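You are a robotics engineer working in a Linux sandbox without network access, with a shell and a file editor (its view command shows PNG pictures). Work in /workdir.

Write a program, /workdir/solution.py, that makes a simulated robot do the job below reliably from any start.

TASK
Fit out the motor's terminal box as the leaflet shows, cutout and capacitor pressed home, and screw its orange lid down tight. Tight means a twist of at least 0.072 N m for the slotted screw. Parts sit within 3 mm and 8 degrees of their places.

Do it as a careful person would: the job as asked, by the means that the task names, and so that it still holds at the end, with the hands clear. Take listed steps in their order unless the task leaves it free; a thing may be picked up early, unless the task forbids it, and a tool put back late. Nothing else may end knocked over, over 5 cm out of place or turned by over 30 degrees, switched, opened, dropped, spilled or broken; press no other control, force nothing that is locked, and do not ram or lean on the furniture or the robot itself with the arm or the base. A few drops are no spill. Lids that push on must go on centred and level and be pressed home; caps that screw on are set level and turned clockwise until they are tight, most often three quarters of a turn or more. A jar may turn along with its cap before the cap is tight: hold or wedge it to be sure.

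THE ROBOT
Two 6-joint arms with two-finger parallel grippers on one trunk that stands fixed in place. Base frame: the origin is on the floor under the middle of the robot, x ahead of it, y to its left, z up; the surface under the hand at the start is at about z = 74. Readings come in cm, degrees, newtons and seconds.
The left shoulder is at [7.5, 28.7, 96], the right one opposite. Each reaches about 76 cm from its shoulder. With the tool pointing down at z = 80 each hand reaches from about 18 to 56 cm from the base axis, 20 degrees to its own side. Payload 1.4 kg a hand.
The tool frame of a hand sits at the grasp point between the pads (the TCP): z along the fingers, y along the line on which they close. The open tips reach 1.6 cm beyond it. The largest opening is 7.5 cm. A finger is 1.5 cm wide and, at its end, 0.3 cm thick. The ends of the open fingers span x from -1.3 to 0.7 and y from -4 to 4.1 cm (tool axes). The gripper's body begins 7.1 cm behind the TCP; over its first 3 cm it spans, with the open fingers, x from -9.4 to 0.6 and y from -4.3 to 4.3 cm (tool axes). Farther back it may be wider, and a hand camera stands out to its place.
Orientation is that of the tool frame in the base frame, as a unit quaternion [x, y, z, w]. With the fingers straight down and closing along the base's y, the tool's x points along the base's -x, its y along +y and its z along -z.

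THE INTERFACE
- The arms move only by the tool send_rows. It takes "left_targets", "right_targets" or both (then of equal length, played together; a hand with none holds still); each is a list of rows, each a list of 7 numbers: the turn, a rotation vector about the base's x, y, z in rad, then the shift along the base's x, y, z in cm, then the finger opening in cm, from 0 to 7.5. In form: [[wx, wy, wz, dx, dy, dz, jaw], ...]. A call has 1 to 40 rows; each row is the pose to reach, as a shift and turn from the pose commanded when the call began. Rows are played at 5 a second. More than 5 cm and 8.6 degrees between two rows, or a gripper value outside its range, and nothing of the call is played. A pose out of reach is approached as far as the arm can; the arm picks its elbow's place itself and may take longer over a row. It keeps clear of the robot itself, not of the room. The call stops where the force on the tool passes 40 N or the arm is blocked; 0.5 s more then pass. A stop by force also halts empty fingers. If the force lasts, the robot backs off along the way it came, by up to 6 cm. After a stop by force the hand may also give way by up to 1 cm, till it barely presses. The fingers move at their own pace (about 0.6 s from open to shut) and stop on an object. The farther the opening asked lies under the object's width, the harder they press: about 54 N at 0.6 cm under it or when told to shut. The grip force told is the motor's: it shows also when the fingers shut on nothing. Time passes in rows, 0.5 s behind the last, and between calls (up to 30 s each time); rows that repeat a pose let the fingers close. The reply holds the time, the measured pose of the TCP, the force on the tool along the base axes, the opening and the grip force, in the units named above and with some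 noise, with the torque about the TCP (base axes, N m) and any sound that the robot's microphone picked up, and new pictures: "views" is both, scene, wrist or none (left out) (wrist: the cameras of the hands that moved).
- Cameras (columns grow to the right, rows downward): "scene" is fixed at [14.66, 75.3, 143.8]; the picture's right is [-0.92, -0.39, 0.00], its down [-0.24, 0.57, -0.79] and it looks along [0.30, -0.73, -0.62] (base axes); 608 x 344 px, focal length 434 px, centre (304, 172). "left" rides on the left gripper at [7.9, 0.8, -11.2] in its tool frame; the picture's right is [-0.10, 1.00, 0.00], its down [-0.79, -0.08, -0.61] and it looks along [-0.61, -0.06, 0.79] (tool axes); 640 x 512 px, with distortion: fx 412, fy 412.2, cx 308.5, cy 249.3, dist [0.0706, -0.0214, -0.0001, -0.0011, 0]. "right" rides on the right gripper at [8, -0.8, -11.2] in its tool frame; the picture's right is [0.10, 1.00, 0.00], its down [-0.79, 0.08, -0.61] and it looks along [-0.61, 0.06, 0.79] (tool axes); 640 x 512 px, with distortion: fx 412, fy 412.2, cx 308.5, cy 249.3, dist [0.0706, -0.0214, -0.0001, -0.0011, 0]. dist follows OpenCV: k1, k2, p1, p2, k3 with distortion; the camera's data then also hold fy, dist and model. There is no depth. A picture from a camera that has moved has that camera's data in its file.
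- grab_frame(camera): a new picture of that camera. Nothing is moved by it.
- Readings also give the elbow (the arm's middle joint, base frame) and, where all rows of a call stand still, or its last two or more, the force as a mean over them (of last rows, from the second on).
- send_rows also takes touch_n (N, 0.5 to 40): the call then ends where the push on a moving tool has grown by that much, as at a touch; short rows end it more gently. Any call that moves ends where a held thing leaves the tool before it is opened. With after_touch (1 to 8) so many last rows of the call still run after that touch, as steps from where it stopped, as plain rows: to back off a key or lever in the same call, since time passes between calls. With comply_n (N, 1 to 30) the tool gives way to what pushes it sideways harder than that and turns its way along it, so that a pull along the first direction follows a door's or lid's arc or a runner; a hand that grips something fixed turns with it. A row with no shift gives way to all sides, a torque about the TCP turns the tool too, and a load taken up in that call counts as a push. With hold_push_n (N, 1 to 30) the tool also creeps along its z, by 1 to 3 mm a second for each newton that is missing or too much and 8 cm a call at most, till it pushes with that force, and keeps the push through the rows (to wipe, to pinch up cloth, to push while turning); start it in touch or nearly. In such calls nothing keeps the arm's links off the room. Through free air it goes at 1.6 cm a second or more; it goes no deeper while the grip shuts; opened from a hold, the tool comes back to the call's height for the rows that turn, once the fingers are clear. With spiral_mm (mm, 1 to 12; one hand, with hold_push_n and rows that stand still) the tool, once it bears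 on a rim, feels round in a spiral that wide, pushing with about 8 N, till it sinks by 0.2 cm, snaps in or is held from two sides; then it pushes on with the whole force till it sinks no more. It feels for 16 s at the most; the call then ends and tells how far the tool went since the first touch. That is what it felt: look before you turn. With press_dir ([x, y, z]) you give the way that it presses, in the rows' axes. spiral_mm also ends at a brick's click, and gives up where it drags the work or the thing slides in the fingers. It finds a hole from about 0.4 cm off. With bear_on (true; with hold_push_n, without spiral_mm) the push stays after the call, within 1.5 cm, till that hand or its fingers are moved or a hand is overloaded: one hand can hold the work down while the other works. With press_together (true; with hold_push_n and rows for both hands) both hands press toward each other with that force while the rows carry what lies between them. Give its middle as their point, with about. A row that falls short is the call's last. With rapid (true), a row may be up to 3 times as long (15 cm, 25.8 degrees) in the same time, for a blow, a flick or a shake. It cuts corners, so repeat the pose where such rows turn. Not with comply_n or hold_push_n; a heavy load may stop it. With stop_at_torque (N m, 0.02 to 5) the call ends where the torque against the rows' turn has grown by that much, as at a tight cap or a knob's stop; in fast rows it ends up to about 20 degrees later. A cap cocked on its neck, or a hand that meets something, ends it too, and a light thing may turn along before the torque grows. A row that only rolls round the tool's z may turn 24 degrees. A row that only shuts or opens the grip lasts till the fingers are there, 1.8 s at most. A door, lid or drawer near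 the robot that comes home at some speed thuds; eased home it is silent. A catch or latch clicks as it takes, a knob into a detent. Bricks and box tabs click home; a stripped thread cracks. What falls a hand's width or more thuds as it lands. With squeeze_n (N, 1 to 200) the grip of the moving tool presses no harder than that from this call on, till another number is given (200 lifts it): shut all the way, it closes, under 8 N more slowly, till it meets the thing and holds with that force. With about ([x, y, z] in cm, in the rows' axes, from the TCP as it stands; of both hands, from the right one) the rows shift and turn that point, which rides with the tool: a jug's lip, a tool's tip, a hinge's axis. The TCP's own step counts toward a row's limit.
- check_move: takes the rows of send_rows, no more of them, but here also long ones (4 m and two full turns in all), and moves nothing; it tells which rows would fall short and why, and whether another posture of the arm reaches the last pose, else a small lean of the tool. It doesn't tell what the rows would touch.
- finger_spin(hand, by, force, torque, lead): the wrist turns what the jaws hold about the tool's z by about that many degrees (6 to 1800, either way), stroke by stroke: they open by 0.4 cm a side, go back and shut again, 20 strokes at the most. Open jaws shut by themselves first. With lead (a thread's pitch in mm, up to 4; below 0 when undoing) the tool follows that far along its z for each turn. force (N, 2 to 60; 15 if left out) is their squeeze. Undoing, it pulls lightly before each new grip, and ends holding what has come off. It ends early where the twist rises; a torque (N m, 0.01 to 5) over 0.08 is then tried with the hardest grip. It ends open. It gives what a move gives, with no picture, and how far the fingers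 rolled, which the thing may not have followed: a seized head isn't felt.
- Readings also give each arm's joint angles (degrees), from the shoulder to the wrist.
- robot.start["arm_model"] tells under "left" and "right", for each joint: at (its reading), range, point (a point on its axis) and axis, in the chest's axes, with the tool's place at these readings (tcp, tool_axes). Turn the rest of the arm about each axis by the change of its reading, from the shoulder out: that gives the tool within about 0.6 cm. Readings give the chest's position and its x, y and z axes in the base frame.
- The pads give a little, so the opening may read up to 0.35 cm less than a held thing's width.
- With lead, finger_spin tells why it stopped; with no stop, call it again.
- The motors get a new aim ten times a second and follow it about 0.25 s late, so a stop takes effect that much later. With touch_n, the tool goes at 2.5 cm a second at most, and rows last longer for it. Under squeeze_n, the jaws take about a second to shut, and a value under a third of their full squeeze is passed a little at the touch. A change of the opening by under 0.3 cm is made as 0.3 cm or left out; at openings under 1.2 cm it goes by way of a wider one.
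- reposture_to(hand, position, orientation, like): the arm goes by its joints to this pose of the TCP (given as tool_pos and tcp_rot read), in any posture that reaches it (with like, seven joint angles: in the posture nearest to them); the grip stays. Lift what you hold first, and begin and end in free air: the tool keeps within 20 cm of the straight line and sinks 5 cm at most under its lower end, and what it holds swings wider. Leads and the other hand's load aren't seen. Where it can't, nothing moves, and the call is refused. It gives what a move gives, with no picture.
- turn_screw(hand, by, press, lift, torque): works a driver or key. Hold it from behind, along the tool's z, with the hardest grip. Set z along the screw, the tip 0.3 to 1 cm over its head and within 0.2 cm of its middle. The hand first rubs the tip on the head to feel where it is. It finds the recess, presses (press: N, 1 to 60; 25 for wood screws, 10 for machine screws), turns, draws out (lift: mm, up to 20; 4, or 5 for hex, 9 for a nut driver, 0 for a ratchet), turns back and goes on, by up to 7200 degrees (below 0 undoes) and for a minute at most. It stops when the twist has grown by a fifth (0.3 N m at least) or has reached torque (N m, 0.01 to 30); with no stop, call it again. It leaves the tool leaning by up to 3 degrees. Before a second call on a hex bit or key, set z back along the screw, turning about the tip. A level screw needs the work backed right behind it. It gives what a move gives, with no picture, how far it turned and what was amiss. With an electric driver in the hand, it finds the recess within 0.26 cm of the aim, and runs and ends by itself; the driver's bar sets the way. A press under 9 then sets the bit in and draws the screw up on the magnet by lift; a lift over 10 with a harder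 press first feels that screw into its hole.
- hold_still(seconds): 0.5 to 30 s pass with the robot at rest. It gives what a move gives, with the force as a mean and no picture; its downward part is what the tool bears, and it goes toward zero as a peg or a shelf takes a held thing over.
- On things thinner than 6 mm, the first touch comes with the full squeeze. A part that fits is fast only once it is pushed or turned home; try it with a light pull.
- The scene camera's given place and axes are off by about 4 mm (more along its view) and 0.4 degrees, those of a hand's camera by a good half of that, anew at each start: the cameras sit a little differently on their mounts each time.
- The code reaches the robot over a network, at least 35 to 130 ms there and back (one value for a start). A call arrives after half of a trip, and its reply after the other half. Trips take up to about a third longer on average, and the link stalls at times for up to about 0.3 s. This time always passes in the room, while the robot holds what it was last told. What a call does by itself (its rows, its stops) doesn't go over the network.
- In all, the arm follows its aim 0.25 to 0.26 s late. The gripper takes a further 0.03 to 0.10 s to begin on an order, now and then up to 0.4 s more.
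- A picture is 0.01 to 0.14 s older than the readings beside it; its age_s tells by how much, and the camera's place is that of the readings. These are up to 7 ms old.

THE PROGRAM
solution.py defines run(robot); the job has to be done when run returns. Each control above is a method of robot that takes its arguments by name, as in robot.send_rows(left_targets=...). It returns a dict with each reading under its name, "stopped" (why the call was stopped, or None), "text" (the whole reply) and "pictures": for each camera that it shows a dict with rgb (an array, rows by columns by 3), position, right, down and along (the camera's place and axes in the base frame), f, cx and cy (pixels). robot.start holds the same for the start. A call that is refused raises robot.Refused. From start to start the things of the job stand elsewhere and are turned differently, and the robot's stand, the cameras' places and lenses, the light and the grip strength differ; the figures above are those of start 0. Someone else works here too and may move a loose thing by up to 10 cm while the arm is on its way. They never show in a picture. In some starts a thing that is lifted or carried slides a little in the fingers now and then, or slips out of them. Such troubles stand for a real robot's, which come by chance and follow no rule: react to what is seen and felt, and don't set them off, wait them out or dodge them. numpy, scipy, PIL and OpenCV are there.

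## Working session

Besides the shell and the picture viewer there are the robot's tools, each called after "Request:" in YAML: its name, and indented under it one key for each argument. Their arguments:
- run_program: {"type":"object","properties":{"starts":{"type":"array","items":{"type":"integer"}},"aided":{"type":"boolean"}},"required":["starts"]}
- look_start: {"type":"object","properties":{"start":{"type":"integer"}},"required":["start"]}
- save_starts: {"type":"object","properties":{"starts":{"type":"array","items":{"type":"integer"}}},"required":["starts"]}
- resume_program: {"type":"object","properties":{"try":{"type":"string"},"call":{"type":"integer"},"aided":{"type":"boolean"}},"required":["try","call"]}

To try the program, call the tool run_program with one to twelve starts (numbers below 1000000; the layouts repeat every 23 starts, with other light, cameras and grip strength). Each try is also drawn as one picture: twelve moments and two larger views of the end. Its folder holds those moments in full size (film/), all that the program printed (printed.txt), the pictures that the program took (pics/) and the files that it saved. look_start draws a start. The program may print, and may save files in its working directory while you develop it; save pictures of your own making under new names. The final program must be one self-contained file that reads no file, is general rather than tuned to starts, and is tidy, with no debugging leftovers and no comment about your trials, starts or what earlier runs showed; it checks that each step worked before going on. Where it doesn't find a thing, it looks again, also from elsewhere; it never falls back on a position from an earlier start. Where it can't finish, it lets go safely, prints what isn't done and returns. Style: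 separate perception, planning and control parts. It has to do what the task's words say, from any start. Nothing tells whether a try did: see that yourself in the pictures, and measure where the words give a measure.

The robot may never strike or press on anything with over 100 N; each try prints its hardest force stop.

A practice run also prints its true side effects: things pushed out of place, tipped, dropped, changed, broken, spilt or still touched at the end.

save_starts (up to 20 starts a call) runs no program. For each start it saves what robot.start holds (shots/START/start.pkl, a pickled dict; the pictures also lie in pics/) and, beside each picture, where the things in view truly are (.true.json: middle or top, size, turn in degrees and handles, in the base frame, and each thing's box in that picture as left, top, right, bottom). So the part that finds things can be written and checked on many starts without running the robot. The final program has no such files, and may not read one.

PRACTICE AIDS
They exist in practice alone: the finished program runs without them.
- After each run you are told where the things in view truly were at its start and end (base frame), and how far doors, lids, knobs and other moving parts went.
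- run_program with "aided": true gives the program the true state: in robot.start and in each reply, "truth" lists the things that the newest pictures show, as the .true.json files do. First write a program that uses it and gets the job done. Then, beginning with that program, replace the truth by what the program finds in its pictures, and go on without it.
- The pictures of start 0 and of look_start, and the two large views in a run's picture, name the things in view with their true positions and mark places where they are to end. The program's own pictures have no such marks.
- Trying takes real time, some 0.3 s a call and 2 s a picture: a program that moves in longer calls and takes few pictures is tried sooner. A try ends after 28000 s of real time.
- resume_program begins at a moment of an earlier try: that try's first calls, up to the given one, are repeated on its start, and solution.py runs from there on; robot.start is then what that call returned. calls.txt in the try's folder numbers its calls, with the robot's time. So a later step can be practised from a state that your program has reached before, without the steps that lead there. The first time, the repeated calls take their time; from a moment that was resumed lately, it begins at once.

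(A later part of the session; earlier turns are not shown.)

```bash
cd /workdir; cat src/70_fitting.py
```

```text
class Load:
    """A part in a hand: its grip is its pose in the tool's frame."""

    def __init__(self, hand, part, grip, width):
        self.hand, self.part, self.grip, self.width = hand, part, grip, width

    def felt(self):
        return -0.36 < self.hand.opening - self.width < 0.25

    def like(self, grip):
        return angle_between(self.grip, grip) < 5 and np.linalg.norm((self.grip - grip)[:3, 3]) < 0.3

    def easiest(self, stations, space, nearer=0.0):
        """The station at which the part is best let go as it is held now, with the fingers allowed nearer to things."""
        eased = [Station(station.pose, station.spare, station.rise, station.touch - nearer) for station in stations]
        return easiest_stop(eased, space, self.grip, self.width)

    def check(self, view, screens=(), least=2.0):
        """Makes sure that the part is still held; returns whether it has moved by more than least pixels."""
        fit = fit_held(view, self.part, self.grip, screens)
        if not self.felt() or fit.share < 0.45:
            raise Trouble(f"the {self.part.name} is not in the fingers as it should be")
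        before = view.tool @ self.grip
        ends = np.array([self.part.low, self.part.high])
        moved = np.abs(view.project(ends, fit.pose) - view.project(ends, before)).max() > least
        if moved:
            self.grip = inverse(view.tool) @ fit.pose
        return moved


class Site:
    """The box, or the lid once it is on, as one arm's camera last saw it, with the parts that are in it."""

    def __init__(self, cell, hand):
        self.cell, self.hand, self.pose = cell, hand, cell.box
        self.shape = CLOSED_BOX if any(part is LID for part, _ in cell.placed) else BOX
        self.parts = [(part.shape, seat) for part, seat in cell.placed if self.shape is BOX or part is SCREW]

    def screens(self):
        return [(shape, self.pose @ seat) for shape, seat in self.parts + [(self.shape, np.eye(4))]]

    def sight(self, held=()):
        """Takes a picture and fits the site's pose to it; held lists shapes and their grips."""
        return self.fit_to(self.hand.look(), held)

    def fit_to(self, view, held=()):
        screens = self.screens()[:-1] + [(shape, view.tool @ grip) for shape, grip in held]

        def fit_from(turn, reach):
            start = best_shift(view, self.shape, self.pose @ frame(rz(turn)), reach, screens)
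            return fit_shape(view, self.shape, start, belief(0.7, 0.5), (7, 5, 3, 2, 2), screens=screens)

        self.fit = fit_from(0, 1.2)
        if self.fit.share < 0.72:
            pushed = max((fit_from(turn, 2.0) for turn in (-8, -5, -2.5, 0, 2.5, 5, 8)), key=lambda fit: fit.share)
            self.fit = pushed if pushed.share > max(self.fit.share + 0.12, 0.7) and pushed.count > 60 else self.fit
        if self.fit.share < 0.45 or self.fit.count < 25:
            raise Trouble("the box does not look as expected")
        self.pose = self.fit.pose
        if self.fit.share > 0.8 and self.fit.count > 90:
            self.cell.follow_box(self.pose)
        return view


class Approach:
    """A held part on its way to a seat. Offsets are those of its lowest point, in the site's axes."""

    flicker, spread, needs_touch = 2.0, 1.0, False

    def __init__(self, load, site, station, space, rng):
        self.load, self.hand, self.site, self.station, self.space, self.rng = load, load.hand, site, station, space, rng
        self.seating, self.doubt, self.first_grip = SEATINGS[load.part], None, load.grip
        self.seat = shift(z=-self.seating.release) @ inverse(site.pose) @ station.pose

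    def tool(self, offset):
        return self.site.pose @ shift(*offset) @ self.seat @ inverse(self.load.grip)

    def offset(self):
        foot = [self.load.part.low * Z]
        return (apply(inverse(self.site.pose) @ self.hand.pose @ self.load.grip, foot) - apply(self.seat, foot))[0]

    def sight(self):
        view = self.site.sight([(self.load.part.shape, self.load.grip)])
        if self.load.check(view, self.site.screens(), self.flicker if self.doubt else 2.0) or self.doubt is None:
            sight = unit((view.tool @ self.load.grip - view.pose)[:3, 3]) @ self.site.pose[:3, :3]
            self.doubt = Doubt(sight, self.spread, self.rng)
            if not (self.load.like(self.first_grip) or self.load.easiest([self.station], self.space, 0.3)):
                raise Trouble(f"the {self.load.part.name} has slid too far in the fingers")

    def first_aim(self):
        return np.zeros(3)

    def work_in(self, command, height):
        """Pushes straight down on a part that is only part of the way in, and rocks it a little."""
        if height < self.seating.inside:
            return
        for newtons in (3, 6):
            here = self.offset()
            for sway in (0.25 * X, -0.25 * X, 0.25 * Y, -0.25 * Y, 0 * Z):
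                self.hand.bear(self.tool(here + sway - 0.3 * Z), (self.site.pose @ self.seat)[:3, 3], newtons, 1)
            if self.offset()[2] < self.seating.inside - 0.25:
                break
        self.sight()

    def find_way_in(self, tries=30):
        """Touches down lightly till the part sinks past the height at which a miss is stopped, correcting the
        command each time by a share of the miss that the camera saw. Returns the command for the seat."""
        seating, entry, doubt = self.seating, max(self.seating.ledges), None
        self.hand.reach(self.tool((0, 0, entry + 0.7)), 0.3)
        self.sight()
        for count in range(tries):
            if doubt is not self.doubt:
                aim = self.first_aim()
                doubt, command, since = self.doubt, self.tool(aim), count
            command[2, 3] = self.tool(aim)[2, 3]
            self.hand.dip(command, *((entry + 0.7, seating.trial) if count > since else (entry + 1, entry + 0.5)))
            self.sight()
            if (self.offset() - aim)[2] < entry - 0.2 and np.linalg.norm(self.offset()[:2]) < 0.5:
                self.work_in(command, (self.offset() - aim)[2])
            if self.needs_touch and doubt is not self.doubt:
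                continue
            last, miss = aim, self.offset() - aim
            aside = np.linalg.norm(miss[:2])
            if miss[2] < seating.inside and aside < 0.5 and abs(miss[1]) < seating.slack * (1 + count / 10):
                return command
            if miss[2] >= seating.inside and count > since:
                self.doubt.stopped_at(self.offset(), seating.ledges)
                aim, miss = self.doubt.aim(self.rng), miss * min(1.0, 0.5 / aside)
            command[:3, 3] += self.site.pose[:3, :3] @ (aim - last - max(0.4, 1 / (1 + 0.4 * (count - since))) * miss)
        raise Trouble(f"the {self.load.part.name} does not go in")

    def lower(self, command):
        """Lowers the part that has found its way in, and pushes on it."""
        if self.seating.push:
            heights = np.arange(self.seating.trial, -0.1, -0.3)
            self.hand.follow([self.hand.arm.solve(shift(z=z) @ command) for z in (*heights, -0.1)])
        for newtons in np.arange(3, self.seating.push + 1, 3):
            if not self.hand.snapped:
                self.hand.bear(shift(z=-0.1) @ command, (self.site.pose @ self.seat)[:3, 3], newtons)
        self.hand.ease()

    def go_in(self):
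        self.sight()
        self.lower(self.find_way_in())


class Threading(Approach):
    """A screw on its way through the lid into the box. The pictures don't tell its height well, so that is felt,
    and it is let go only when it stands in the thread."""

    flicker, spread, needs_touch = 4.0, 1.7, True

    def first_aim(self):
        """Touches the lid beside the hole."""
        beside = 0.4 * np.sign(self.seat[:3, 3]) * (1, 1, 0)
        command = self.tool(beside)
        self.hand.dip(command, SHANK_LENGTH + 1, SHANK_LENGTH + 0.5)
        self.sight()
        command[:2, 3] -= self.site.pose[:2, :2] @ (self.offset() - beside)[:2]
        self.hand.dip(command, SHANK_LENGTH + 0.7, self.seating.trial - 0.1)
        self.sight()
        self.doubt.stopped_at(self.offset(), self.seating.ledges)
        return self.doubt.aim(self.rng)

    def work_in(self, command, height):
        self.hand.follow([self.hand.arm.solve(shift(z=z) @ command) for z in (0.4, 0.2, 0.0, 0.0)])
        self.sight()


class Covering(Approach):
    """The lid on its way onto the box. It hides the box, which is therefore sighted from beside it."""

    def lookouts(self):
        """Offsets at which the box is in sight: on both sides of it where the arm can get there."""
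        offsets = np.array([(x, 0, self.seating.above) for x in (-5.5, 5.5, -4, 4)])
        tools = np.array([self.tool(offset) for offset in offsets])
        cost = sum(self.space.work_cost(shift(z=z) @ tools, self.load.width) for z in (0, 1))
        if not np.isfinite(cost).any():
            raise Trouble("the box cannot be seen past the lid")
        return offsets[np.isfinite(cost)][:2]

    def aim_from(self, lookouts):
        poses = []
        for offset in lookouts:
            self.hand.reach(self.tool(offset + Z))
            self.hand.dip(self.tool(offset), 1, 0)
            self.sight()
            poses.append(self.site.pose)
        self.site.pose = poses[0] @ from_twist(twist(inverse(poses[0]) @ poses[-1]) / 2)
        self.hand.reach(self.tool(self.seating.above * Z))

    def hover(self):
        """The command that brings the lid right over the box, as it lies in the fingers after that."""
        for _ in range(4):
            command = self.hand.land(self.tool(0 * Z), 1.7, 0.9)
            if not self.load.check(self.hand.look()):
                return command
        raise Trouble("the lid keeps sliding in the fingers")

    def set_on(self, command):
        """Lowers the lid till its lips are between the walls, and a little to one side if they land on these.
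        Returns whether that worked."""
        asides, aim = itertools.cycle((0.1, -0.1, 0.2, -0.2, 0.0)), 0.0
        for count in range(11):
            self.hand.dip(command, 1.5, self.seating.trial)
            x, y, z = self.offset()
            inside = z < self.seating.inside + 0.006 * count
            if inside and abs(y) < self.seating.slack * (1 + count / 3):
                return True
            if not inside and count % 2 and self.load.check(self.hand.look(), least=4.0):
                break
            aim, gain = x if inside else next(asides) if abs(x - aim) < 0.06 else aim, max(0.7 - 0.1 * count, 0.4)
            command = shift(*self.site.pose[:3, :3] @ (0.7 * (aim - x), -gain * y, 0)) @ command
        self.hand.reach(shift(z=self.seating.above) @ self.hand.pose, 0.3)
        return False

    def go_in(self):
        for _ in range(3):
            self.load.check(self.hand.look())
            self.aim_from(self.lookouts())
            if self.set_on(self.hover()):
                return
        raise Trouble("the lid does not go onto the box")


class Driver:
    """Turns one screw home with the fingertips, stroke by stroke."""

    def __init__(self, site, hole, tools):
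        self.site, self.hand, self.hole, self.tools = site, site.hand, hole, tools
        self.commands, self.sure = None, 0

    def miss(self):
        """How far the fingertips are from where a stroke begins."""
        return (apply(self.hand.pose, [TIP_Z * Z]) - apply(self.site.pose @ self.tools[0], [TIP_Z * Z]))[0]

    def take_hold(self):
        """Comes down around the head and shuts the fingers on it; the camera checks the first landings."""
        hand = self.hand
        for count in range(8):
            hand.dip(self.commands[0], STROKE_LIFT, -STROKE_PRESS)
            if self.sure < 2 or np.linalg.norm(self.miss()[:2]) > 0.15:
                self.site.sight()
                miss = self.miss()
                self.commands[:, :2, 3] -= (0.8 if count == self.sure == 0 else 0.5) * miss[:2]
                self.commands[:, 2, 3] = (self.site.pose @ self.tools)[:, 2, 3]
                self.sure = self.sure + 1 if np.linalg.norm(miss[:2]) < 0.12 else 0
                if np.linalg.norm(miss[:2]) > 0.2:
                    continue
            hand.set_jaw(0)
            if 0.6 < hand.opening < 1.1:
                return
            self.sure = 0
            hand.set_jaw(STROKE_OPENING)
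        raise Trouble("a screw's head cannot be gripped")

    def stroke(self):
        """One turn and the way back; returns the degrees turned and whether the twist ended the turn."""
        hand, tight = self.hand, False
        self.take_hold()
        postures = hand.arm.solve(shift(z=-STROKE_PRESS) @ self.commands)
        try:
            hand.follow([*postures[1:], postures[-1]], stop_at_torque=TIGHT_TORQUE)
        except Stopped as stop:
            tight, self.sure = "torque" in str(stop), min(self.sure, 1)
        reached = int(np.argmin(np.linalg.norm(postures - hand.posture, axis=1)))
        turned, held = 5.0 * reached, hand.opening > 0.6
        hand.set_jaw(STROKE_OPENING)
        hand.follow(hand.arm.solve(shift(z=STROKE_LIFT) @ self.commands[[reached, *range(reached, -1, -1)]]))
        return turned * held, tight and held and turned < 45

    def tighten(self, degrees):
        """Strokes till the twist has stopped two of them in a row; False if these degrees don't lead to that."""
        self.site.sight()
        self.commands, stops = self.site.pose @ self.tools, 0
        while degrees > 0 and stops < 2:
            turned, tight = self.stroke()
            degrees, stops = degrees - max(turned, 30), stops + 1 if tight else 0
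        return stops == 2


class Fitter(Workcell):
    """Takes the parts from the bench and puts them into their places."""

    def touch_down(self, hand, thing, move):
        """Sets the open fingertips on the bench, which tells how far away that is, and then around a thing: the
        nearer to their lowest corner, the less they have to keep clear of the place that it goes to."""
        lean = (thing.pose @ move.tool)[2, 0]
        grasp = move.tool @ shift(x=1.1 * HEEL * max(lean, 0) + 0.42 * lean * (not move.final))
        command = thing.pose @ grasp
        for count in range(6):
            hand.dip(command, 1.5, -0.7)
            thing.pose = pose = find_at_fingertips(hand.look(), thing)
            miss = (pose @ grasp - hand.pose)[:2, 3]
            if np.linalg.norm(miss) < 0.1 + 0.03 * count:
                return
            command = frame((pose @ grasp)[:3, :3], (*(command[:2, 3] + miss / (1 + 0.3 * count)), (pose @ grasp)[2, 3]))
        raise Trouble(f"the fingers do not get around the {thing.part.name}")

    def pick(self, thing, move):
        hand, part = self.hands[move.hand], thing.part
        hand.jaw = move.opening
        self.travel(hand, hand.arm.solve(shift(z=BENCH_RISE) @ thing.pose @ move.tool))
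        pose = find_again(hand.look(), thing)
        if pose is None:
            if thing.on_box():
                self.lose(thing)
            raise Trouble(f"the {part.name} is no longer where it was")
        thing.pose = pose
        if part is SCREW:
            self.touch_down(hand, thing, move)
        else:
            hand.settle(shift(z=0.8) @ pose @ move.tool, (0.1, 0.1, 0.3), 3)
            hand.reach(pose @ move.tool, 0.3)
        self.load = self.pinch_askew(hand, thing, move) if move.askew else self.grip_squarely(hand, thing, move)
        if not self.load.felt():
            self.let_go(BENCH_RISE, BENCH_SPARE)
            raise Trouble(f"the fingers did not close on the {part.name} as they should")
        self.loose.remove(thing)
        hand.reach(shift(z=BENCH_RISE) @ hand.pose)
        hand.rest()
        if not move.askew:
            self.load.check(hand.look(), least=0.0)

    def grip_squarely(self, hand, thing, move):
        grip = move.grip.copy()
        grip[[0, 2], 3] = (inverse(hand.pose) @ thing.pose)[[0, 2], 3]
        hand.set_jaw(0)
        return Load(hand, thing.part, grip, move.width)

    def pinch_askew(self, hand, thing, move):
        """Shuts the jaws while the tool sinks, so that the lower finger stays down."""
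        posture = hand.arm.solve(shift(z=-move.sink - 0.3 * (thing.part is not LID)) @ hand.pose)
        hand.jaw = (move.opening + move.width) / 2
        hand.send([hand.command + posture - hand.posture], 0.2)
        hand.set_jaw(0)
        return Load(hand, thing.part, move.grip, max(hand.opening, 0.7))

    def let_go(self, rise, spare):
        hand, width = self.load.hand, max(self.load.width, self.load.hand.opening)
        hand.set_jaw(width + spare)
        self.load = None
        hand.reach(shift(z=rise) @ hand.pose, 0.3)
        hand.rest()

    def free_stop(self):
        """The station on the bench at which the held part is set down most easily."""
        load, space = self.load, self.space(self.load.hand)
        stops = bench_stops(load.part, range(min(len(load.part.rests), len(FLAT_RESTS))), space, self.clutter, self.box)
        tight = [Station(stop.pose, 0.5, stop.rise, -0.3) for stop in stops]
        for options in (stops, tight, [any_way_up(stop, load.part, load.grip, load.width) for stop in stops]):
            stop = load.easiest(options, space)
            if stop:
                return stop
        raise Missing(f"there is no room to set the {load.part.name} down")

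    def put_down(self, station=None):
        """Sets the held part down on the bench: at this station if the part lies well in the fingers for that."""
        load, hand = self.load, self.load.hand
        for _ in range(3):
            station, grip = station or self.free_stop(), load.grip
            self.travel(hand, hand.arm.solve(shift(z=station.rise) @ station.pose @ inverse(grip)))
            with contextlib.suppress(Trouble):
                load.check(hand.look())
            if not load.felt():
                raise Trouble(f"the {load.part.name} has slipped out of the fingers")
            if load.like(grip) or load.easiest([station], self.space(hand), 0.4):
                break
            station = None
        else:
            raise Trouble(f"the {load.part.name} keeps sliding in the fingers")
        hand.reach(shift(z=-0.7) @ station.pose @ inverse(load.grip), 0.15)
        hand.ease()
        rest = int(np.argmax([rest[2, :3] @ station.pose[2, :3] for rest in load.part.rests]))
        self.loose.append(Thing(load.part, rest, hand.pose @ load.grip))
        self.let_go(station.rise, station.spare)

    def insert(self, station):
        """Sets the held part into its seat and lets go; returns the site as last seen, and the seat."""
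        hand, kind = self.load.hand, {LID: Covering, SCREW: Threading}.get(self.load.part, Approach)
        approach = kind(self.load, Site(self, hand), station, self.space(hand), self.rng)
        self.travel(hand, hand.arm.solve(approach.tool(approach.seating.above * Z)))
        hand.snapped = False
        approach.go_in()
        self.let_go(station.rise, station.spare)
        return approach.site, approach.seat

    def poise(self, place, newtons, opening, yaws):
        """Brings the fingertips over a place in the box's frame. Returns the hand, the tool's pose with them at
        the place, and where that is."""
        plan = plan_press([self.space(hand) for hand in self.usable], self.box @ shift(*place), newtons, opening, yaws)
        if plan is None:
            raise Missing("the fingertips cannot get to it")
        hand, tool = self.hands[plan[0]], inverse(self.box) @ plan[1]
        hand.jaw, site = opening, Site(self, hand)
        self.travel(hand, hand.arm.solve(shift(z=3) @ self.box @ tool))
        site.sight()
        hand.settle(shift(z=0.9) @ site.pose @ tool, (0.08, 0.08, 0.2), 3)
        return hand, site.pose @ tool, apply(site.pose, [place])[0]

    def centre_capacitor(self, seat):
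        """Slides the capacitor along its clips by shutting the fingers lightly on its two ends."""
        hand, tool, _ = self.poise(seat[:3, 3] + 0.7 * Z, 0, FULL_OPENING, (0, 180))
        hand.settle(tool, (0.15, 0.06, 0.15), 3)
        hand.set_jaw(2 * CAPACITOR.high[1] - 0.2, 5)
        hand.set_jaw(FULL_OPENING)
        hand.reach(shift(z=3) @ tool, 0.3)

    def press_home(self, part, seat):
        """Presses on a part's top with the fingertips, harder and harder till it is heard to snap."""
        opening, sunk = (1.4, 0.25) if part is CAPACITOR else (0.0, 0.0)
        yaws = [yaw for yaw in range(0, 360, 10) if not opening or abs(wrap(yaw - 90, 180)) <= 30]
        hand, tool, top = self.poise(seat[:3, 3] + (part.high - sunk) * Z, HARDEST_PRESS, opening, yaws)
        hand.snapped = False
        hand.reach(shift(z=-0.25) @ tool, 0.15)
        with contextlib.suppress(Stopped):
            for newtons in np.arange(4, HARDEST_PRESS + 1, 3):
                if not hand.snapped:
                    hand.bear(shift(z=-0.25) @ tool, top, newtons)
        hand.follow([hand.arm.solve(tool)], 0.5)
        hand.reach(shift(z=3) @ tool, 0.3)
        return hand.snapped

    def goals(self, part, seats):
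        """The stations at which a part is let go over these seats."""
        seating, (spare, touch) = SEATINGS[part], {LID: (1.2, 0.1), SCREW: (0.7, 0.0)}.get(part, (0.5, 0.1))
        return [Station(self.box @ shift(z=seating.release) @ s, spare, seating.above - seating.release, touch) for s in seats]

    def plan(self, thing, goals):
        """The first move that brings a loose part towards one of the goals, or None."""
        part, spaces = thing.part, [self.space(hand, thing) for hand in self.usable]
        stops = functools.partial(bench_stops, part, range(thing.rest % len(FLAT_RESTS) + 1), spaces[0], self.clutter, self.box)
        moves = plan_moves(part, on_bench(part, thing.pose), goals, stops, spaces)
        return moves[0] if moves else plan_fetch(thing, stops(), spaces, self.rng)

    def next_move(self, thing, goals):
        """Plans a move. Where there is none, more looks clear the map, and then its margins are cut."""
        views = []
        for self.clutter.slack in (0.0, 0.0, 0.7, 1.5):
            move = self.plan(thing, goals)
            if move:
                return move
            views.append(self.look_at(thing.pose[:3, 3], 25, views))
            self.study(views[-1:])
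        raise Missing(f"the {thing.part.name} lies where it cannot be gripped")

    def target(self, move, goals):
        """The station that a move can end at, given how the part truly lies in the fingers; or None."""
        if self.load.like(move.grip):
            return move.target
        stations, nearer = (goals, 0.12) if move.final else ([move.target], 0.4)
        return self.load.easiest(stations, self.space(self.load.hand), nearer)

    def recover(self):
        """After trouble: lifts the hand clear and, if it still holds a part, sets that down on the bench."""
        for hand in self.out:
            with contextlib.suppress(Stopped):
                if not self.load and hand.jaw < hand.opening - 0.3:
                    hand.set_jaw(hand.opening + 0.8)
                hand.lead = np.zeros(6)
                hand.reach(shift(z=np.clip(RIM_Z + 5 - hand.pose[2, 3], 0, 3)) @ hand.pose, 0.3)
                hand.rest()
        if self.load and self.load.hand.opening > 0.25:
            self.put_down()
        elif self.load:
            self.lost.append(self.load.hand.pose[:3, 3])
            self.load = None
```

```bash
cd /workdir; cat src/80_steps.py
```

```text
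class Job(Fitter):
    """The leaflet's steps, each tried till it is seen to have worked."""

    def __init__(self, robot):
        super().__init__(robot)
        self.holes = [frame(pos=hole + LID_PLATE * Z) for hole in HOLES]

    def persist(self, step, tries=8):
        """Does a step, and starts it over after any trouble that may be mended."""
        for attempt in range(tries):
            try:
                if attempt:
                    self.recover()
                return step()
            except Trouble as trouble:
                if isinstance(trouble, Missing) or attempt == tries - 1:
                    raise
                print(f"Trying again: {trouble}.")
            finally:
                if self.clutter:
                    self.clutter.slack = 0.0

    def look_over(self):
        self.persist(self.survey, 3)
        self.map_bench(list(PARTS) + [SCREW] * (len(self.holes) - 1))

    def bring(self, part, seats):
        """Fetches a part, if need be by way of other places on the bench, and sets it into one of the seats."""
        goals = self.goals(part, seats)
        for _ in range(6):
            thing = self.locate(part)
            move = self.next_move(thing, goals)
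            self.pick(thing, move)
            station = self.target(move, goals)
            if station and move.final:
                return self.insert(station)
            self.put_down(station)
        raise Trouble(f"the {part.name} does not get any nearer to its place")

    def sightings_of(self, place, distance, count=3, **wishes):
        """Pictures of a place in the box's frame from several sides, each with the site fitted to it."""
        views = []
        for _ in range(count):
            views.append(self.look_at(apply(self.box, [place])[0], distance, views, **wishes))
            site = Site(self, self.hands[views[-1].hand])
            with contextlib.suppress(Trouble):
                yield site.fit_to(views[-1]), site

    def seated(self, part, site, seat):
        """How far a part is from its seat, in a picture by the hand that set it or else from elsewhere. Pictures
        that show it near its seat have to outnumber those that show it well away."""
        votes, tolerance = 0, {CAPACITOR: (0.3, 0.8, 0.45), SCREW: (0.45, 0.45, 0.6)}.get(part, (0.3, 0.3, 0.45))
        for view, site in itertools.chain([(site.sight(), site)], self.sightings_of(seat[:3, 3], 18, 4)):
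            pose = find_seated(view, part, site.pose @ seat, site.screens())
            if pose is not None:
                offset = (inverse(site.pose) @ pose - seat)[:3, 3]
                miss = np.linalg.norm(offset / tolerance)
                votes += int(miss < 1) - int(miss > 1.5)
                if votes > 0:
                    return offset
        self.lost.append(self.box[:3, 3])
        raise Trouble(f"the {part.name} is not in its place")

    def install(self, part):
        site, seat = self.bring(part, part.seats)
        snapped, offset = site.hand.snapped, self.seated(part, site, seat)
        self.placed.append((part, seat))
        return seat, offset, snapped

    def fit(self, part):
        seat, offset, snapped = self.persist(functools.partial(self.install, part))
        off_centre = itertools.chain([abs(offset[1]) > 0.15], itertools.repeat(True))

        def press():
            if part is CAPACITOR and next(off_centre):
                self.centre_capacitor(seat)
            if not self.press_home(part, seat):
                raise Trouble(f"the {part.name} has not snapped home")

        if SEATINGS[part].snaps and not snapped:
            self.persist(press, 4)

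    def lid_offset(self):
        """The lid's pose in the box's frame, seen from the side; None if no picture shows it on the box."""
        views = []
        for _ in range(4):
            views.append(self.look_at(self.box[:3, 3] - Z, 22, views, self.box[:3, 0], 72, apply(self.box, WALLS.points)))
            offset = lid_on_box(views[-1], self.box)
            if offset is not None:
                return offset
        return None

    def cover(self):
        """Puts the lid on, and lifts and sets it again till its holes are over the box's."""
        aim = np.eye(4)
        for count in range(6):
            _, seat = self.bring(LID, [aim @ seat for seat in LID.seats])
            self.placed.append((LID, np.eye(4)))
            offset = self.lid_offset()
            if offset is not None and abs(offset[1, 3]) < LID_PLAY + 0.02 * count and offset[2, 3] < LID_LIP / 2:
                self.holes = [shift(y=-offset[1, 3]) @ hole for hole in self.holes]
                return
            self.placed.pop()
            self.loose.append(Thing(LID, 0, self.box))
            self.loose[-1].pose = self.box @ (np.eye(4) if offset is None else offset)
            aim = aim if offset is None or abs(offset[1, 3]) > 0.25 else shift(y=-0.7 * offset[1, 3]) @ aim
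        raise Trouble("the lid does not sit squarely on the box")

    def screw_in(self, hole):
        """The entry of the screw that stands in a hole, among the placed parts; or None."""
        return next((p for p in self.placed if p[0] is SCREW and np.allclose(hole[:2, 3], p[1][:2, 3])), None)

    def start_screw(self):
        free = [hole for hole in self.holes if not self.screw_in(hole)]
        site, seat = self.bring(SCREW, [hole @ turn for hole in free for turn in SCREW.seats])
        self.seated(SCREW, site, seat @ shift(z=SCREW_STANDS))
        self.placed.append((SCREW, seat @ shift(z=SCREW_STANDS)))

    def screw_height(self, hole):
        """How high a screw's head stands over the lid, seen from the side; None if no picture shows it."""
        for view, site in self.sightings_of(hole[:3, 3], 15, along=self.box[:3, 1], steepest=65):
            height = head_height(view, site.pose @ hole, site.screens())
            if height is not None:
                return height
        return None

    def tighten(self, hole):
        screw = self.screw_in(hole)
        if screw is None:
            raise Missing("there is no screw in this hole")
        others = [entry for entry in self.placed if entry is not screw]
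        self.placed = others
        try:
            plan = plan_strokes([self.space(hand) for hand in self.usable], (self.box @ hole)[:3, 3])
            if plan is None:
                raise Missing("the screw cannot be reached for turning")
            hand = self.hands[plan[0]]
            hand.jaw = STROKE_OPENING
            self.travel(hand, hand.arm.solve(shift(z=STROKE_LIFT + 1) @ plan[1][0]))
            tight = Driver(Site(self, hand), hole, inverse(self.box) @ plan[1]).tighten(1.4 * SCREW_TURN)
            hand.reach(shift(z=1.5) @ hand.pose)
            height = self.screw_height(hole)
        finally:
            self.placed = others + [screw]
        if not tight or height is None or height > SCREW_SEATED + 0.15:
            raise Trouble("a screw is not yet tight on the lid")
        self.placed = others + [(SCREW, hole @ shift(z=SCREW_SEATED))]

    def steps(self):
        """Each step's name, the step, and whether the later ones depend on it."""
        yield "look over the bench", self.look_over, True
        for part in FITTINGS:
            yield f"fit the {part.name}", functools.partial(self.fit, part), True
        yield "put the lid on", functools.partial(self.persist, self.cover), True
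        for number in range(len(self.holes)):
            yield f"set screw {number + 1}", functools.partial(self.persist, self.start_screw), False
        for number in (0, 3, 1, 2):
            turn = functools.partial(self.tighten, self.holes[number])
            yield f"tighten the screw in hole {number + 1}", functools.partial(self.persist, turn, 4), False

    def withdraw(self):
        """Sets down what a hand still holds and takes both arms away from the work."""
        for step in (self.recover, *(functools.partial(self.park, hand) for hand in self.hands.values())):
            try:
                self.persist(step, 3)
            except Trouble as trouble:
                print(f"While withdrawing: {trouble}.")


def run(robot):
    job, undone, blocked = Job(robot), [], False
    for name, step, needed in job.steps():
        try:
            if not blocked:
                step()
                continue
        except Trouble as trouble:
            print(f"Could not {name}: {trouble}.")
            job.withdraw()
            blocked = needed or job.load is not None
        undone.append(name)
    job.withdraw()
    print("Not done: " + "; ".join(undone) + "." if undone else "The box is fitted out and its lid is screwed down.")
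```

```bash
cd /workdir; cat src/50_control.py src/60_job.py
```

```text
# ======================================================================================
# Control of one arm. Poses and postures are true ones: the readings corrected by the calibration.
# ======================================================================================

PLAY, STRAIGHTEST_ELBOW = np.radians([1.1, 28.0])


class Trouble(Exception):
    """A step went wrong in a way that looking again and starting over may mend."""


class Stopped(Trouble):
    """The robot ended a call early."""


class Missing(Trouble):
    """A part was not found, or something else is wrong that starting over will not mend."""


class Hand:
    def __init__(self, robot, name):
        self.robot, self.name = robot, name
        self.told, self.arm, self.mount, self.wood = Arm(name), Arm(name), CAMERA_MOUNT[name], None
        self.snapped, self.anchored = False, True
        self.take(robot.start)
        self.command, self.lead = self.read.copy(), np.zeros(6)
        self.jaw = float(np.clip(self.opening, 0, FULL_OPENING))

    def take(self, reply):
        """Fuses the rounded joint angles and the rounded tool pose of a reply."""
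        name, side = self.name, 1 if self.name == "left" else -1
        angles = np.radians(reply[name + "_joint angles"])[[0, 1, 3, 4, 5, 6]]
        joints = (angles - (0, 0, 0, 0, np.pi / 2, 0)) * (-side, 1, 1, 1, side, side)
        tool = frame(Rotation.from_quat(reply[name + "_tcp_rot"]).as_matrix(), reply[name + "_tool_pos"])
        model = self.told.forward(joints)
        miss = np.r_[log_rot(tool[:3, :3] @ model[:3, :3].T), tool[:3, 3] - model[:3, 3], np.zeros(6)]
        scale = np.r_[[1e-3] * 3, [7e-3] * 3, [6e-4] * 6]
        rows = np.vstack([self.told.jacobian(joints), np.eye(6)]) / scale[:, None]
        self.read = joints + np.linalg.lstsq(rows, miss / scale, rcond=None)[0]
        self.opening, self.force = reply[name + "_opening"], np.array(reply[name + "_force"])
        self.reply = reply

    @property
    def posture(self):
        return self.read + self.arm.error(self.read)

    @property
    def pose(self):
        return self.arm.forward(self.posture)

    def play(self, commands, jaws, **options):
        """Plays one row for each command (joint angles as they are read)."""
        origin, tools = self.told.forward(self.command), self.told.forward(np.array(commands))
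        rows = np.c_[log_rot(tools[:, :3, :3] @ origin[:3, :3].T), tools[:, :3, 3] - origin[:3, 3], jaws]
        try:
            self.take(self.robot.send_rows(**{self.name + "_targets": rows.tolist()}, **options))
        except self.robot.Refused as refusal:
            raise Stopped(f"a move was refused ({refusal})") from refusal
        self.command, self.jaw = commands[-1], jaws[-1]
        self.snapped |= "snap" in self.reply["text"] or "click" in self.reply["text"]
        if self.reply["stopped"] or "out of reach" in self.reply["text"]:
            reason = self.reply["stopped"] or f"a pose was out of the {self.name} arm's reach"
            self.anchor()
            raise Stopped(reason)

    def anchor(self):
        """Commands the pose that is read. Rows count from the commanded pose, which a stop leaves unknown."""
        self.command, self.lead, self.anchored = self.read.copy(), np.zeros(6), False
        tool = self.told.forward(self.command)
        pose = {"position": tool[:3, 3].tolist(), "orientation": Rotation.from_matrix(tool[:3, :3]).as_quat().tolist()}
        with contextlib.suppress(self.robot.Refused):
            self.take(self.robot.reposture_to(hand=self.name, like=list(self.reply[self.name + "_joint angles"]), **pose))
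            self.anchored = not self.reply["stopped"]

    def send(self, commands, pace=1.0, **options):
        """Goes through commands, split into rows of a length that the robot takes. The elbow is kept bent, as a
        stretched arm neither keeps its course nor reads forces well."""
        rows, last = [], self.command
        for command in commands:
            command = command + max(STRAIGHTEST_ELBOW - command[2], 0) * np.array([0, -0.5, 1, -0.5, 0, 0])
            probe = self.told.forward(last + (command - last) * np.linspace(0, 1, 9)[:, None])
            length = np.linalg.norm(np.diff(probe[:, :3, 3], axis=0), axis=1).max() * 8 / 3.5
            turn = max(angle_between(probe[:-1], probe[1:]).max() * 8 / 8.0, np.degrees(np.abs(command - last).max()) / 9.0)
            count = int(max(length, turn) / pace) + 1
            rows += [last + (command - last) * k / count for k in range(1, count + 1)]
            last = command
        for first in range(0, len(rows), 20):
            self.play(rows[first : first + 20], [self.jaw] * len(rows[first : first + 20]), **options)

    def rest(self, rows=2):
        self.send([self.command] * rows)

    def follow(self, postures, pace=1.0, **options):
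        self.send([q - self.arm.error(q - self.arm.offsets) + self.lead for q in postures], pace, **options)

    def reach(self, pose, pace=0.5, **options):
        """Goes straight to a pose."""
        here = self.pose
        turn, way = log_rot(pose[:3, :3] @ here[:3, :3].T), pose[:3, 3] - here[:3, 3]
        count = int(max(np.linalg.norm(way) / 3.0, np.degrees(np.linalg.norm(turn)) / 6.0) / pace) + 1
        shares = np.arange(1, count + 1) / count
        poses = np.array([frame(exp_rot(s * turn) @ here[:3, :3], here[:3, 3] + s * way) for s in shares])
        self.follow(self.arm.solve(poses), **options)

    def settle(self, pose, tolerance=(0.08, 0.08, 0.2), tries=4, point=(0, 0, TIP_Z)):
        """Goes to a pose in free air and corrects the command till the arm has come to rest close to it."""
        goal = self.arm.solve(pose)
        for _ in range(tries):
            self.reach(pose)
            miss = (apply(pose, [point]) - apply(self.pose, [point]))[0]
            if np.all(np.abs(miss) < tolerance) and angle_between(pose, self.pose) < 1.0:
                return True
            self.lead = np.clip(self.lead + 0.7 * (goal - self.posture), -0.08, 0.08)
        return False

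    def dip(self, pose, high, low):
        """Rises to one height over a pose and comes straight down to another. Every joint comes in from the same
        side each time, so that friction and play shift the landing by the same amount."""
        line = self.arm.solve(np.array([shift(z=z) @ pose for z in np.linspace(high, low, int((high - low) / 0.25) + 2)]))
        way = (line[0] - line[-1]) / (high - low)
        aside = np.where(way > 0, 1, -1) * np.maximum(PLAY - 0.7 * np.abs(way), 0) * (1, 0.3, 0, 0, 1, 1)
        self.lead = np.zeros(6)
        self.follow([line[0], line[0] + aside, line[0] + aside, line[0] + 0.3 * aside, line[0], *line, line[-1]])

    def land(self, pose, high, low, tries=6):
        """Dips over a pose till the readings say that the tool is right above it; returns the pose commanded."""
        command = pose
        for count in range(tries):
            self.dip(command, high, low)
            miss = twist(inverse(self.pose) @ shift(z=low) @ pose)
            if np.linalg.norm(miss * (6, 6, 6, 1, 1, 0.4)) < 0.05 + 0.015 * count:
                break
            command = command @ from_twist(miss / (1 + 0.3 * count))
        return command

    def bear(self, pose, point, newtons, rows=2):
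        """Pushes straight down at a point: each joint is commanded on by as much as it gives under that load."""
        posture = self.arm.solve(pose)
        self.follow([posture + self.arm.give(posture, point, newtons)] * rows, 0.5)

    def ease(self):
        """Takes back whatever the arm presses with."""
        self.lead = np.zeros(6)
        self.follow([self.posture], 0.5)

    def set_jaw(self, opening, squeeze=200):
        self.jaw = float(np.clip(opening, 0, FULL_OPENING))
        self.send([self.command], squeeze_n=squeeze)

    def look(self):
        view = View(self.robot.grab_frame(camera=self.name)["pictures"][self.name])
        view.read = self.told.solve(view.pose @ inverse(CAMERA_MOUNT[self.name]))
        view.hand, view.opening = self.name, self.opening
        return self.place(view)

    def place(self, view):
        """Gives one of this hand's views the camera pose that the present calibration implies."""
        view.tool = self.arm.forward(view.read + self.arm.error(view.read))
        view.pose, view.wood = view.tool @ self.mount, self.wood
        view.blind = view.paint(finger_shape(view.opening, np.vstack([FINGER, FINGER_ROOT[1:]])), view.tool, 3)
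        view.blind[BODY_ROW:] = True
        return view


# ======================================================================================
# The job.
# ======================================================================================

PARKED = {"left": np.radians([50, -25, 105, 70, 0, 0]), "right": np.radians([-50, -25, 105, 70, 0, 0])}
ABOVE_ALL = TABLE_Z + 22
HARDEST_PRESS, TIGHT_TORQUE, STROKE_PRESS = 37, 0.12, 0.25


class Workcell:
    """The two arms and all that is known about the bench; moves the arms through free air and looks."""

    def __init__(self, robot):
        self.robot, self.rng = robot, np.random.default_rng(0)
        self.hands = {name: Hand(robot, name) for name in HANDS}
        self.usable, self.out = list(self.hands.values()), list(self.hands.values())
        self.box, self.clutter, self.scene = None, None, None
        self.loose, self.placed, self.views, self.sightings = [], [], [], {}
        self.load, self.lost = None, []

    def space(self, hand, without=None, planned=True):
        """The room for a hand, with the other arm parked or, if not planned ahead, where it is."""
        other = next(h for h in self.hands.values() if h is not hand)
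        things = arm_obstacles(other.arm, PARKED[other.name] if planned else other.posture, FULL_OPENING)
        if self.box is not None:
            things += motor_obstacles(self.box)
        if self.clutter is None:
            return Space(hand.arm, things, ABOVE_ALL)
        things += [o for part, seat in self.placed for o in part_obstacles(part, self.box @ seat)]
        things += [o for thing in self.loose if thing is not without for o in part_obstacles(thing.part, thing.pose)]
        return Space(hand.arm, things + [self.clutter])

    def drive(self, hand, posture):
        if not hand.anchored:
            hand.anchor()
        balls = hand_balls(hand.name, max(hand.jaw, hand.opening))
        if self.load and self.load.hand is hand:
            balls = np.vstack([balls, carried_balls(self.load.part, self.load.grip)])
        path = plan_path(self.space(hand, planned=False), hand.posture, posture, balls, self.rng)
        if path is None:
            raise Trouble(f"no free path for the {hand.name} arm")
        hand.lead = np.zeros(6)
        hand.follow([*path, posture, posture, posture])

    def park(self, hand):
        if hand in self.out:
            self.drive(hand, PARKED[hand.name])
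            self.out.remove(hand)

    def travel(self, hand, posture):
        """Moves a hand to a posture, with the other one out of the way."""
        for other in [h for h in self.out if h is not hand]:
            self.park(other)
        self.out = [hand]
        self.drive(hand, posture)

    def visit(self, hand, postures):
        """Takes a picture from each of the postures that can be reached."""
        hand.jaw, views = FULL_OPENING, []
        for posture in tour(postures, hand.posture):
            try:
                self.travel(hand, posture)
            except Trouble:
                continue
            views.append(hand.look())
        return views

    def view_box(self, hand, count):
        space, middle = self.space(hand), self.box[:3, 3] - Z
        for distances in ((21, 32), (30, 45)):
            postures, cost = viewpoints(space, middle, distances, self.rng, 55, keep=1500)
            if len(postures) > 10:
                break
        used = [view.read for view, fit in self.sightings.items() if fit and view.hand == hand.name]
        self.views += self.visit(hand, spread_out(postures, cost, count, used))

    def calibrate(self):
        """Fits both arms' models and the box's pose to all pictures so far."""
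        for hand in self.hands.values():
            own = [view for view in self.views if view.hand == hand.name]
            if len(own) > 2:
                hand.mount = find_mount(own[-12:])
        for view in self.views:
            if view not in self.sightings:
                fit = sight_box(self.hands[view.hand].place(view))
                self.sightings[view] = fit and Fit(inverse(view.pose) @ fit.pose, fit.information)
        seen = {view: fit for view, fit in self.sightings.items() if fit}
        if not seen:
            raise Trouble("the terminal box is not where it was seen")
        poses = np.array([view.pose @ fit.pose for view, fit in seen.items()])
        apart = np.linalg.norm(poses[:, None, :3, 3] - poses[:, :3, 3], axis=2) + angle_between(poses[:, None], poses) / 3
        middle = int(apart.sum(1).argmin())
        seen = dict(item for item, near in zip(seen.items(), apart[middle] < 12) if near)
        self.box = frame(rz(heading(poses[middle, :3, 0])), (*poses[middle, :2, 3], RIM_Z))
        rows = [(view.hand, view.read, self.hands[view.hand].mount @ fit.pose, fit) for view, fit in seen.items()]
        arms, self.box, misses = calibrate(rows, self.box)
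        for hand in self.hands.values():
            hand.arm = arms[hand.name]
            hand.wood = wood_colour([view for view in self.views if view.hand == hand.name], self.box)
        for view in self.views:
            self.hands[view.hand].place(view)
        good = [row[0] for row, miss in zip(rows, misses) if miss < 6]
        self.usable = [hand for hand in self.hands.values() if good.count(hand.name) > 1]
        return misses

    def find_box(self):
        """Looks for the box with the scene camera and, if that doesn't show it, with the hands' cameras."""
        self.scene = View(self.robot.grab_frame(camera="scene")["pictures"]["scene"])
        score, pose = max((search_box(v) for v in (self.scene, View(self.robot.start["pictures"]["scene"]))), key=first)
        for bearing in (0, -35, 35, -70, 70):
            for hand in self.hands.values():
                if score > 0.45:
                    self.box = pose
                    return
                self.views += self.visit(hand, [np.radians([bearing, -15, 85, 70, 0, 0])])
                score, pose = search_box(self.views[-1])
        raise Trouble("the terminal box was not found")

    def follow_box(self, seen):
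        """Takes over a sighting of the box that differs by more than the calibration's errors: it was pushed."""
        if abs(wrap(heading(seen[:3, 0]) - heading(self.box[:3, 0]))) > 1.5 or np.linalg.norm((seen - self.box)[:2, 3]) > 1.1:
            self.box = frame(rz(heading(seen[:3, 0])), (*seen[:2, 3], RIM_Z))

    def bench_points(self, spacing=4.0, radius=44.0):
        steps = np.arange(-radius, radius + 1, spacing)
        points = np.array([(x, y, 0) for x in steps for y in steps if np.hypot(x, y) < radius])
        points += (*self.box[:2, 3], TABLE_Z)
        reach = np.min([np.linalg.norm(points[:, :2] - base[:2], axis=1) for base in ARM_BASE.values()], 0)
        return points[(reach < 78) & (points[:, 0] > -15)]

    def lenses(self):
        return {view.hand: view for view in self.views if view.opening > FULL_OPENING - 0.5}

    def survey(self):
        for hand in self.hands.values():
            self.park(hand)
        self.find_box()
        for hand in self.hands.values():
            self.view_box(hand, 5)
        self.calibrate()
        spaces = [self.space(hand) for hand in self.usable]
        sweep = plan_sweep(spaces, self.lenses(), self.views, self.bench_points(), self.box, self.rng)
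        for hand in sorted(self.usable, key=lambda h: h not in self.out):
            self.views += self.visit(hand, sweep[hand.name])
        self.calibrate()

    def map_bench(self, wanted):
        self.clutter, self.loose = Clutter(self.box), []
        self.take_stock(self.study(self.views), wanted)

    def study(self, views):
        """Enters pictures into the map, and returns the groups of spots that they show."""
        spots = []
        for view in views:
            self.clutter.carve(view)
            spots += find_spots(view, self.box)
        self.clutter.rebuild()
        return group_spots([spot for spot in spots if self.clutter.on_top(spot.place)])

    def take_stock(self, groups, wanted):
        found = assign([g for g in groups if not any(thing.shows_as(g[0]) for thing in self.loose)], wanted, self.box)
        for thing in found:
            self.clutter.explained[thing] = self.clutter.footprint(thing.part.shape, thing.pose)
        self.clutter.rebuild()
        self.loose += found
        return found

    def look_at(self, place, distance, earlier=(), along=None, steepest=50.0, show=None):
        """A picture of a place from a side unlike those of earlier ones. If possible it is taken along a level
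        direction, either way, and shows some given points past the fingers."""

        def judge(lens, cameras):
            sights = unit(place - cameras[:, :3, 3])
            cost = sum(3 * np.exp(-8 * np.sum((sights - unit(place - view.pose[:3, 3])) ** 2, 1)) for view in earlier)
            if along is not None:
                cost -= 8 * np.minimum(np.abs(sights @ along), 0.9 * np.sin(np.radians(steepest)))
            if show is not None:
                cost += 8 * np.mean(~lens.sees(lens.lens(apply(inverse(cameras), show)), 10), 1)
            return cost

        for distances in ((distance, 1.3 * distance), (1.3 * distance, 2 * distance), (2 * distance, 2 * distance + 20)):
            options = []
            for hand in self.usable:
                own = functools.partial(judge, self.lenses()[hand.name])
                postures, cost = viewpoints(self.space(hand), place, distances, self.rng, steepest, own)
                cost += 0.01 * np.linalg.norm((postures - hand.posture) * JOINT_REACH, axis=1) + 0.4 * (hand not in self.out)
                options += [(cost[k], hand, postures[k]) for k in np.argsort(cost)[:2]]
            for _, hand, posture in sorted(options, key=first):
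                seen = self.visit(hand, [posture])
                if seen:
                    return seen[0]
        raise Trouble(f"no view of {np.round(place[:2])} can be had")

    def inspect(self, thing):
        """Looks at a loose part from close by till it is clear how it lies; returns whether it is still there."""
        part, views, spots, seen = thing.part, [], [], None
        if thing.on_box():
            return True
        for _ in range(4):
            along = thing.pose[:3, 1] if part is CAPACITOR else None
            views.append(self.look_at(thing.pose[:3, 3], max(17, 3.2 * part.radius), views, along))
            spots += [g[0] for g in self.study(views[-1:]) if thing.shows_as(g[0])]
            seen = spots and recognise(sorted(spots, key=lambda spot: -spot.clearness), part, self.box)
            if seen and seen.score > 0.6 and seen.lead > (0.1 if part is CAPACITOR else 0.03):
                break
            if not seen and len(views) > 1:
                break
        if not seen or seen.score < 0.55:
            self.lose(thing)
            return False
        thing.rest, thing.pose = seen.rest, seen.pose
        return True

    def lose(self, thing):
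        self.loose.remove(thing)
        self.lost.append(thing.pose[:3, 3])
        self.clutter.explained.pop(thing, None)
        self.clutter.rebuild()

    def search(self, part):
        """Looks for a part around the place where something was lost, and then all over the bench."""
        views = []
        while self.lost:
            place = np.array([*self.lost.pop()[:2], TABLE_Z])
            for _ in range(3):
                with contextlib.suppress(Trouble):
                    views.append(self.look_at(place, 28, views))
                if self.take_stock(self.study(views), [part]):
                    return
        sweep = plan_sweep([self.space(h) for h in self.usable], self.lenses(), views, self.bench_points(), self.box, self.rng)
        for hand in sorted(self.usable, key=lambda h: h not in self.out):
            views += self.visit(hand, sweep[hand.name])
        self.take_stock(self.study(views), [part])

    def locate(self, part):
        """A loose part of this kind that has just been seen from close by."""
        for searches in range(4):
            if searches:
                self.search(part)
            for thing in sorted((t for t in self.loose if t.part is part), key=lambda t: -t.score):
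                if self.inspect(thing):
                    return thing
        raise Missing(f"no {part.name} was found")
```

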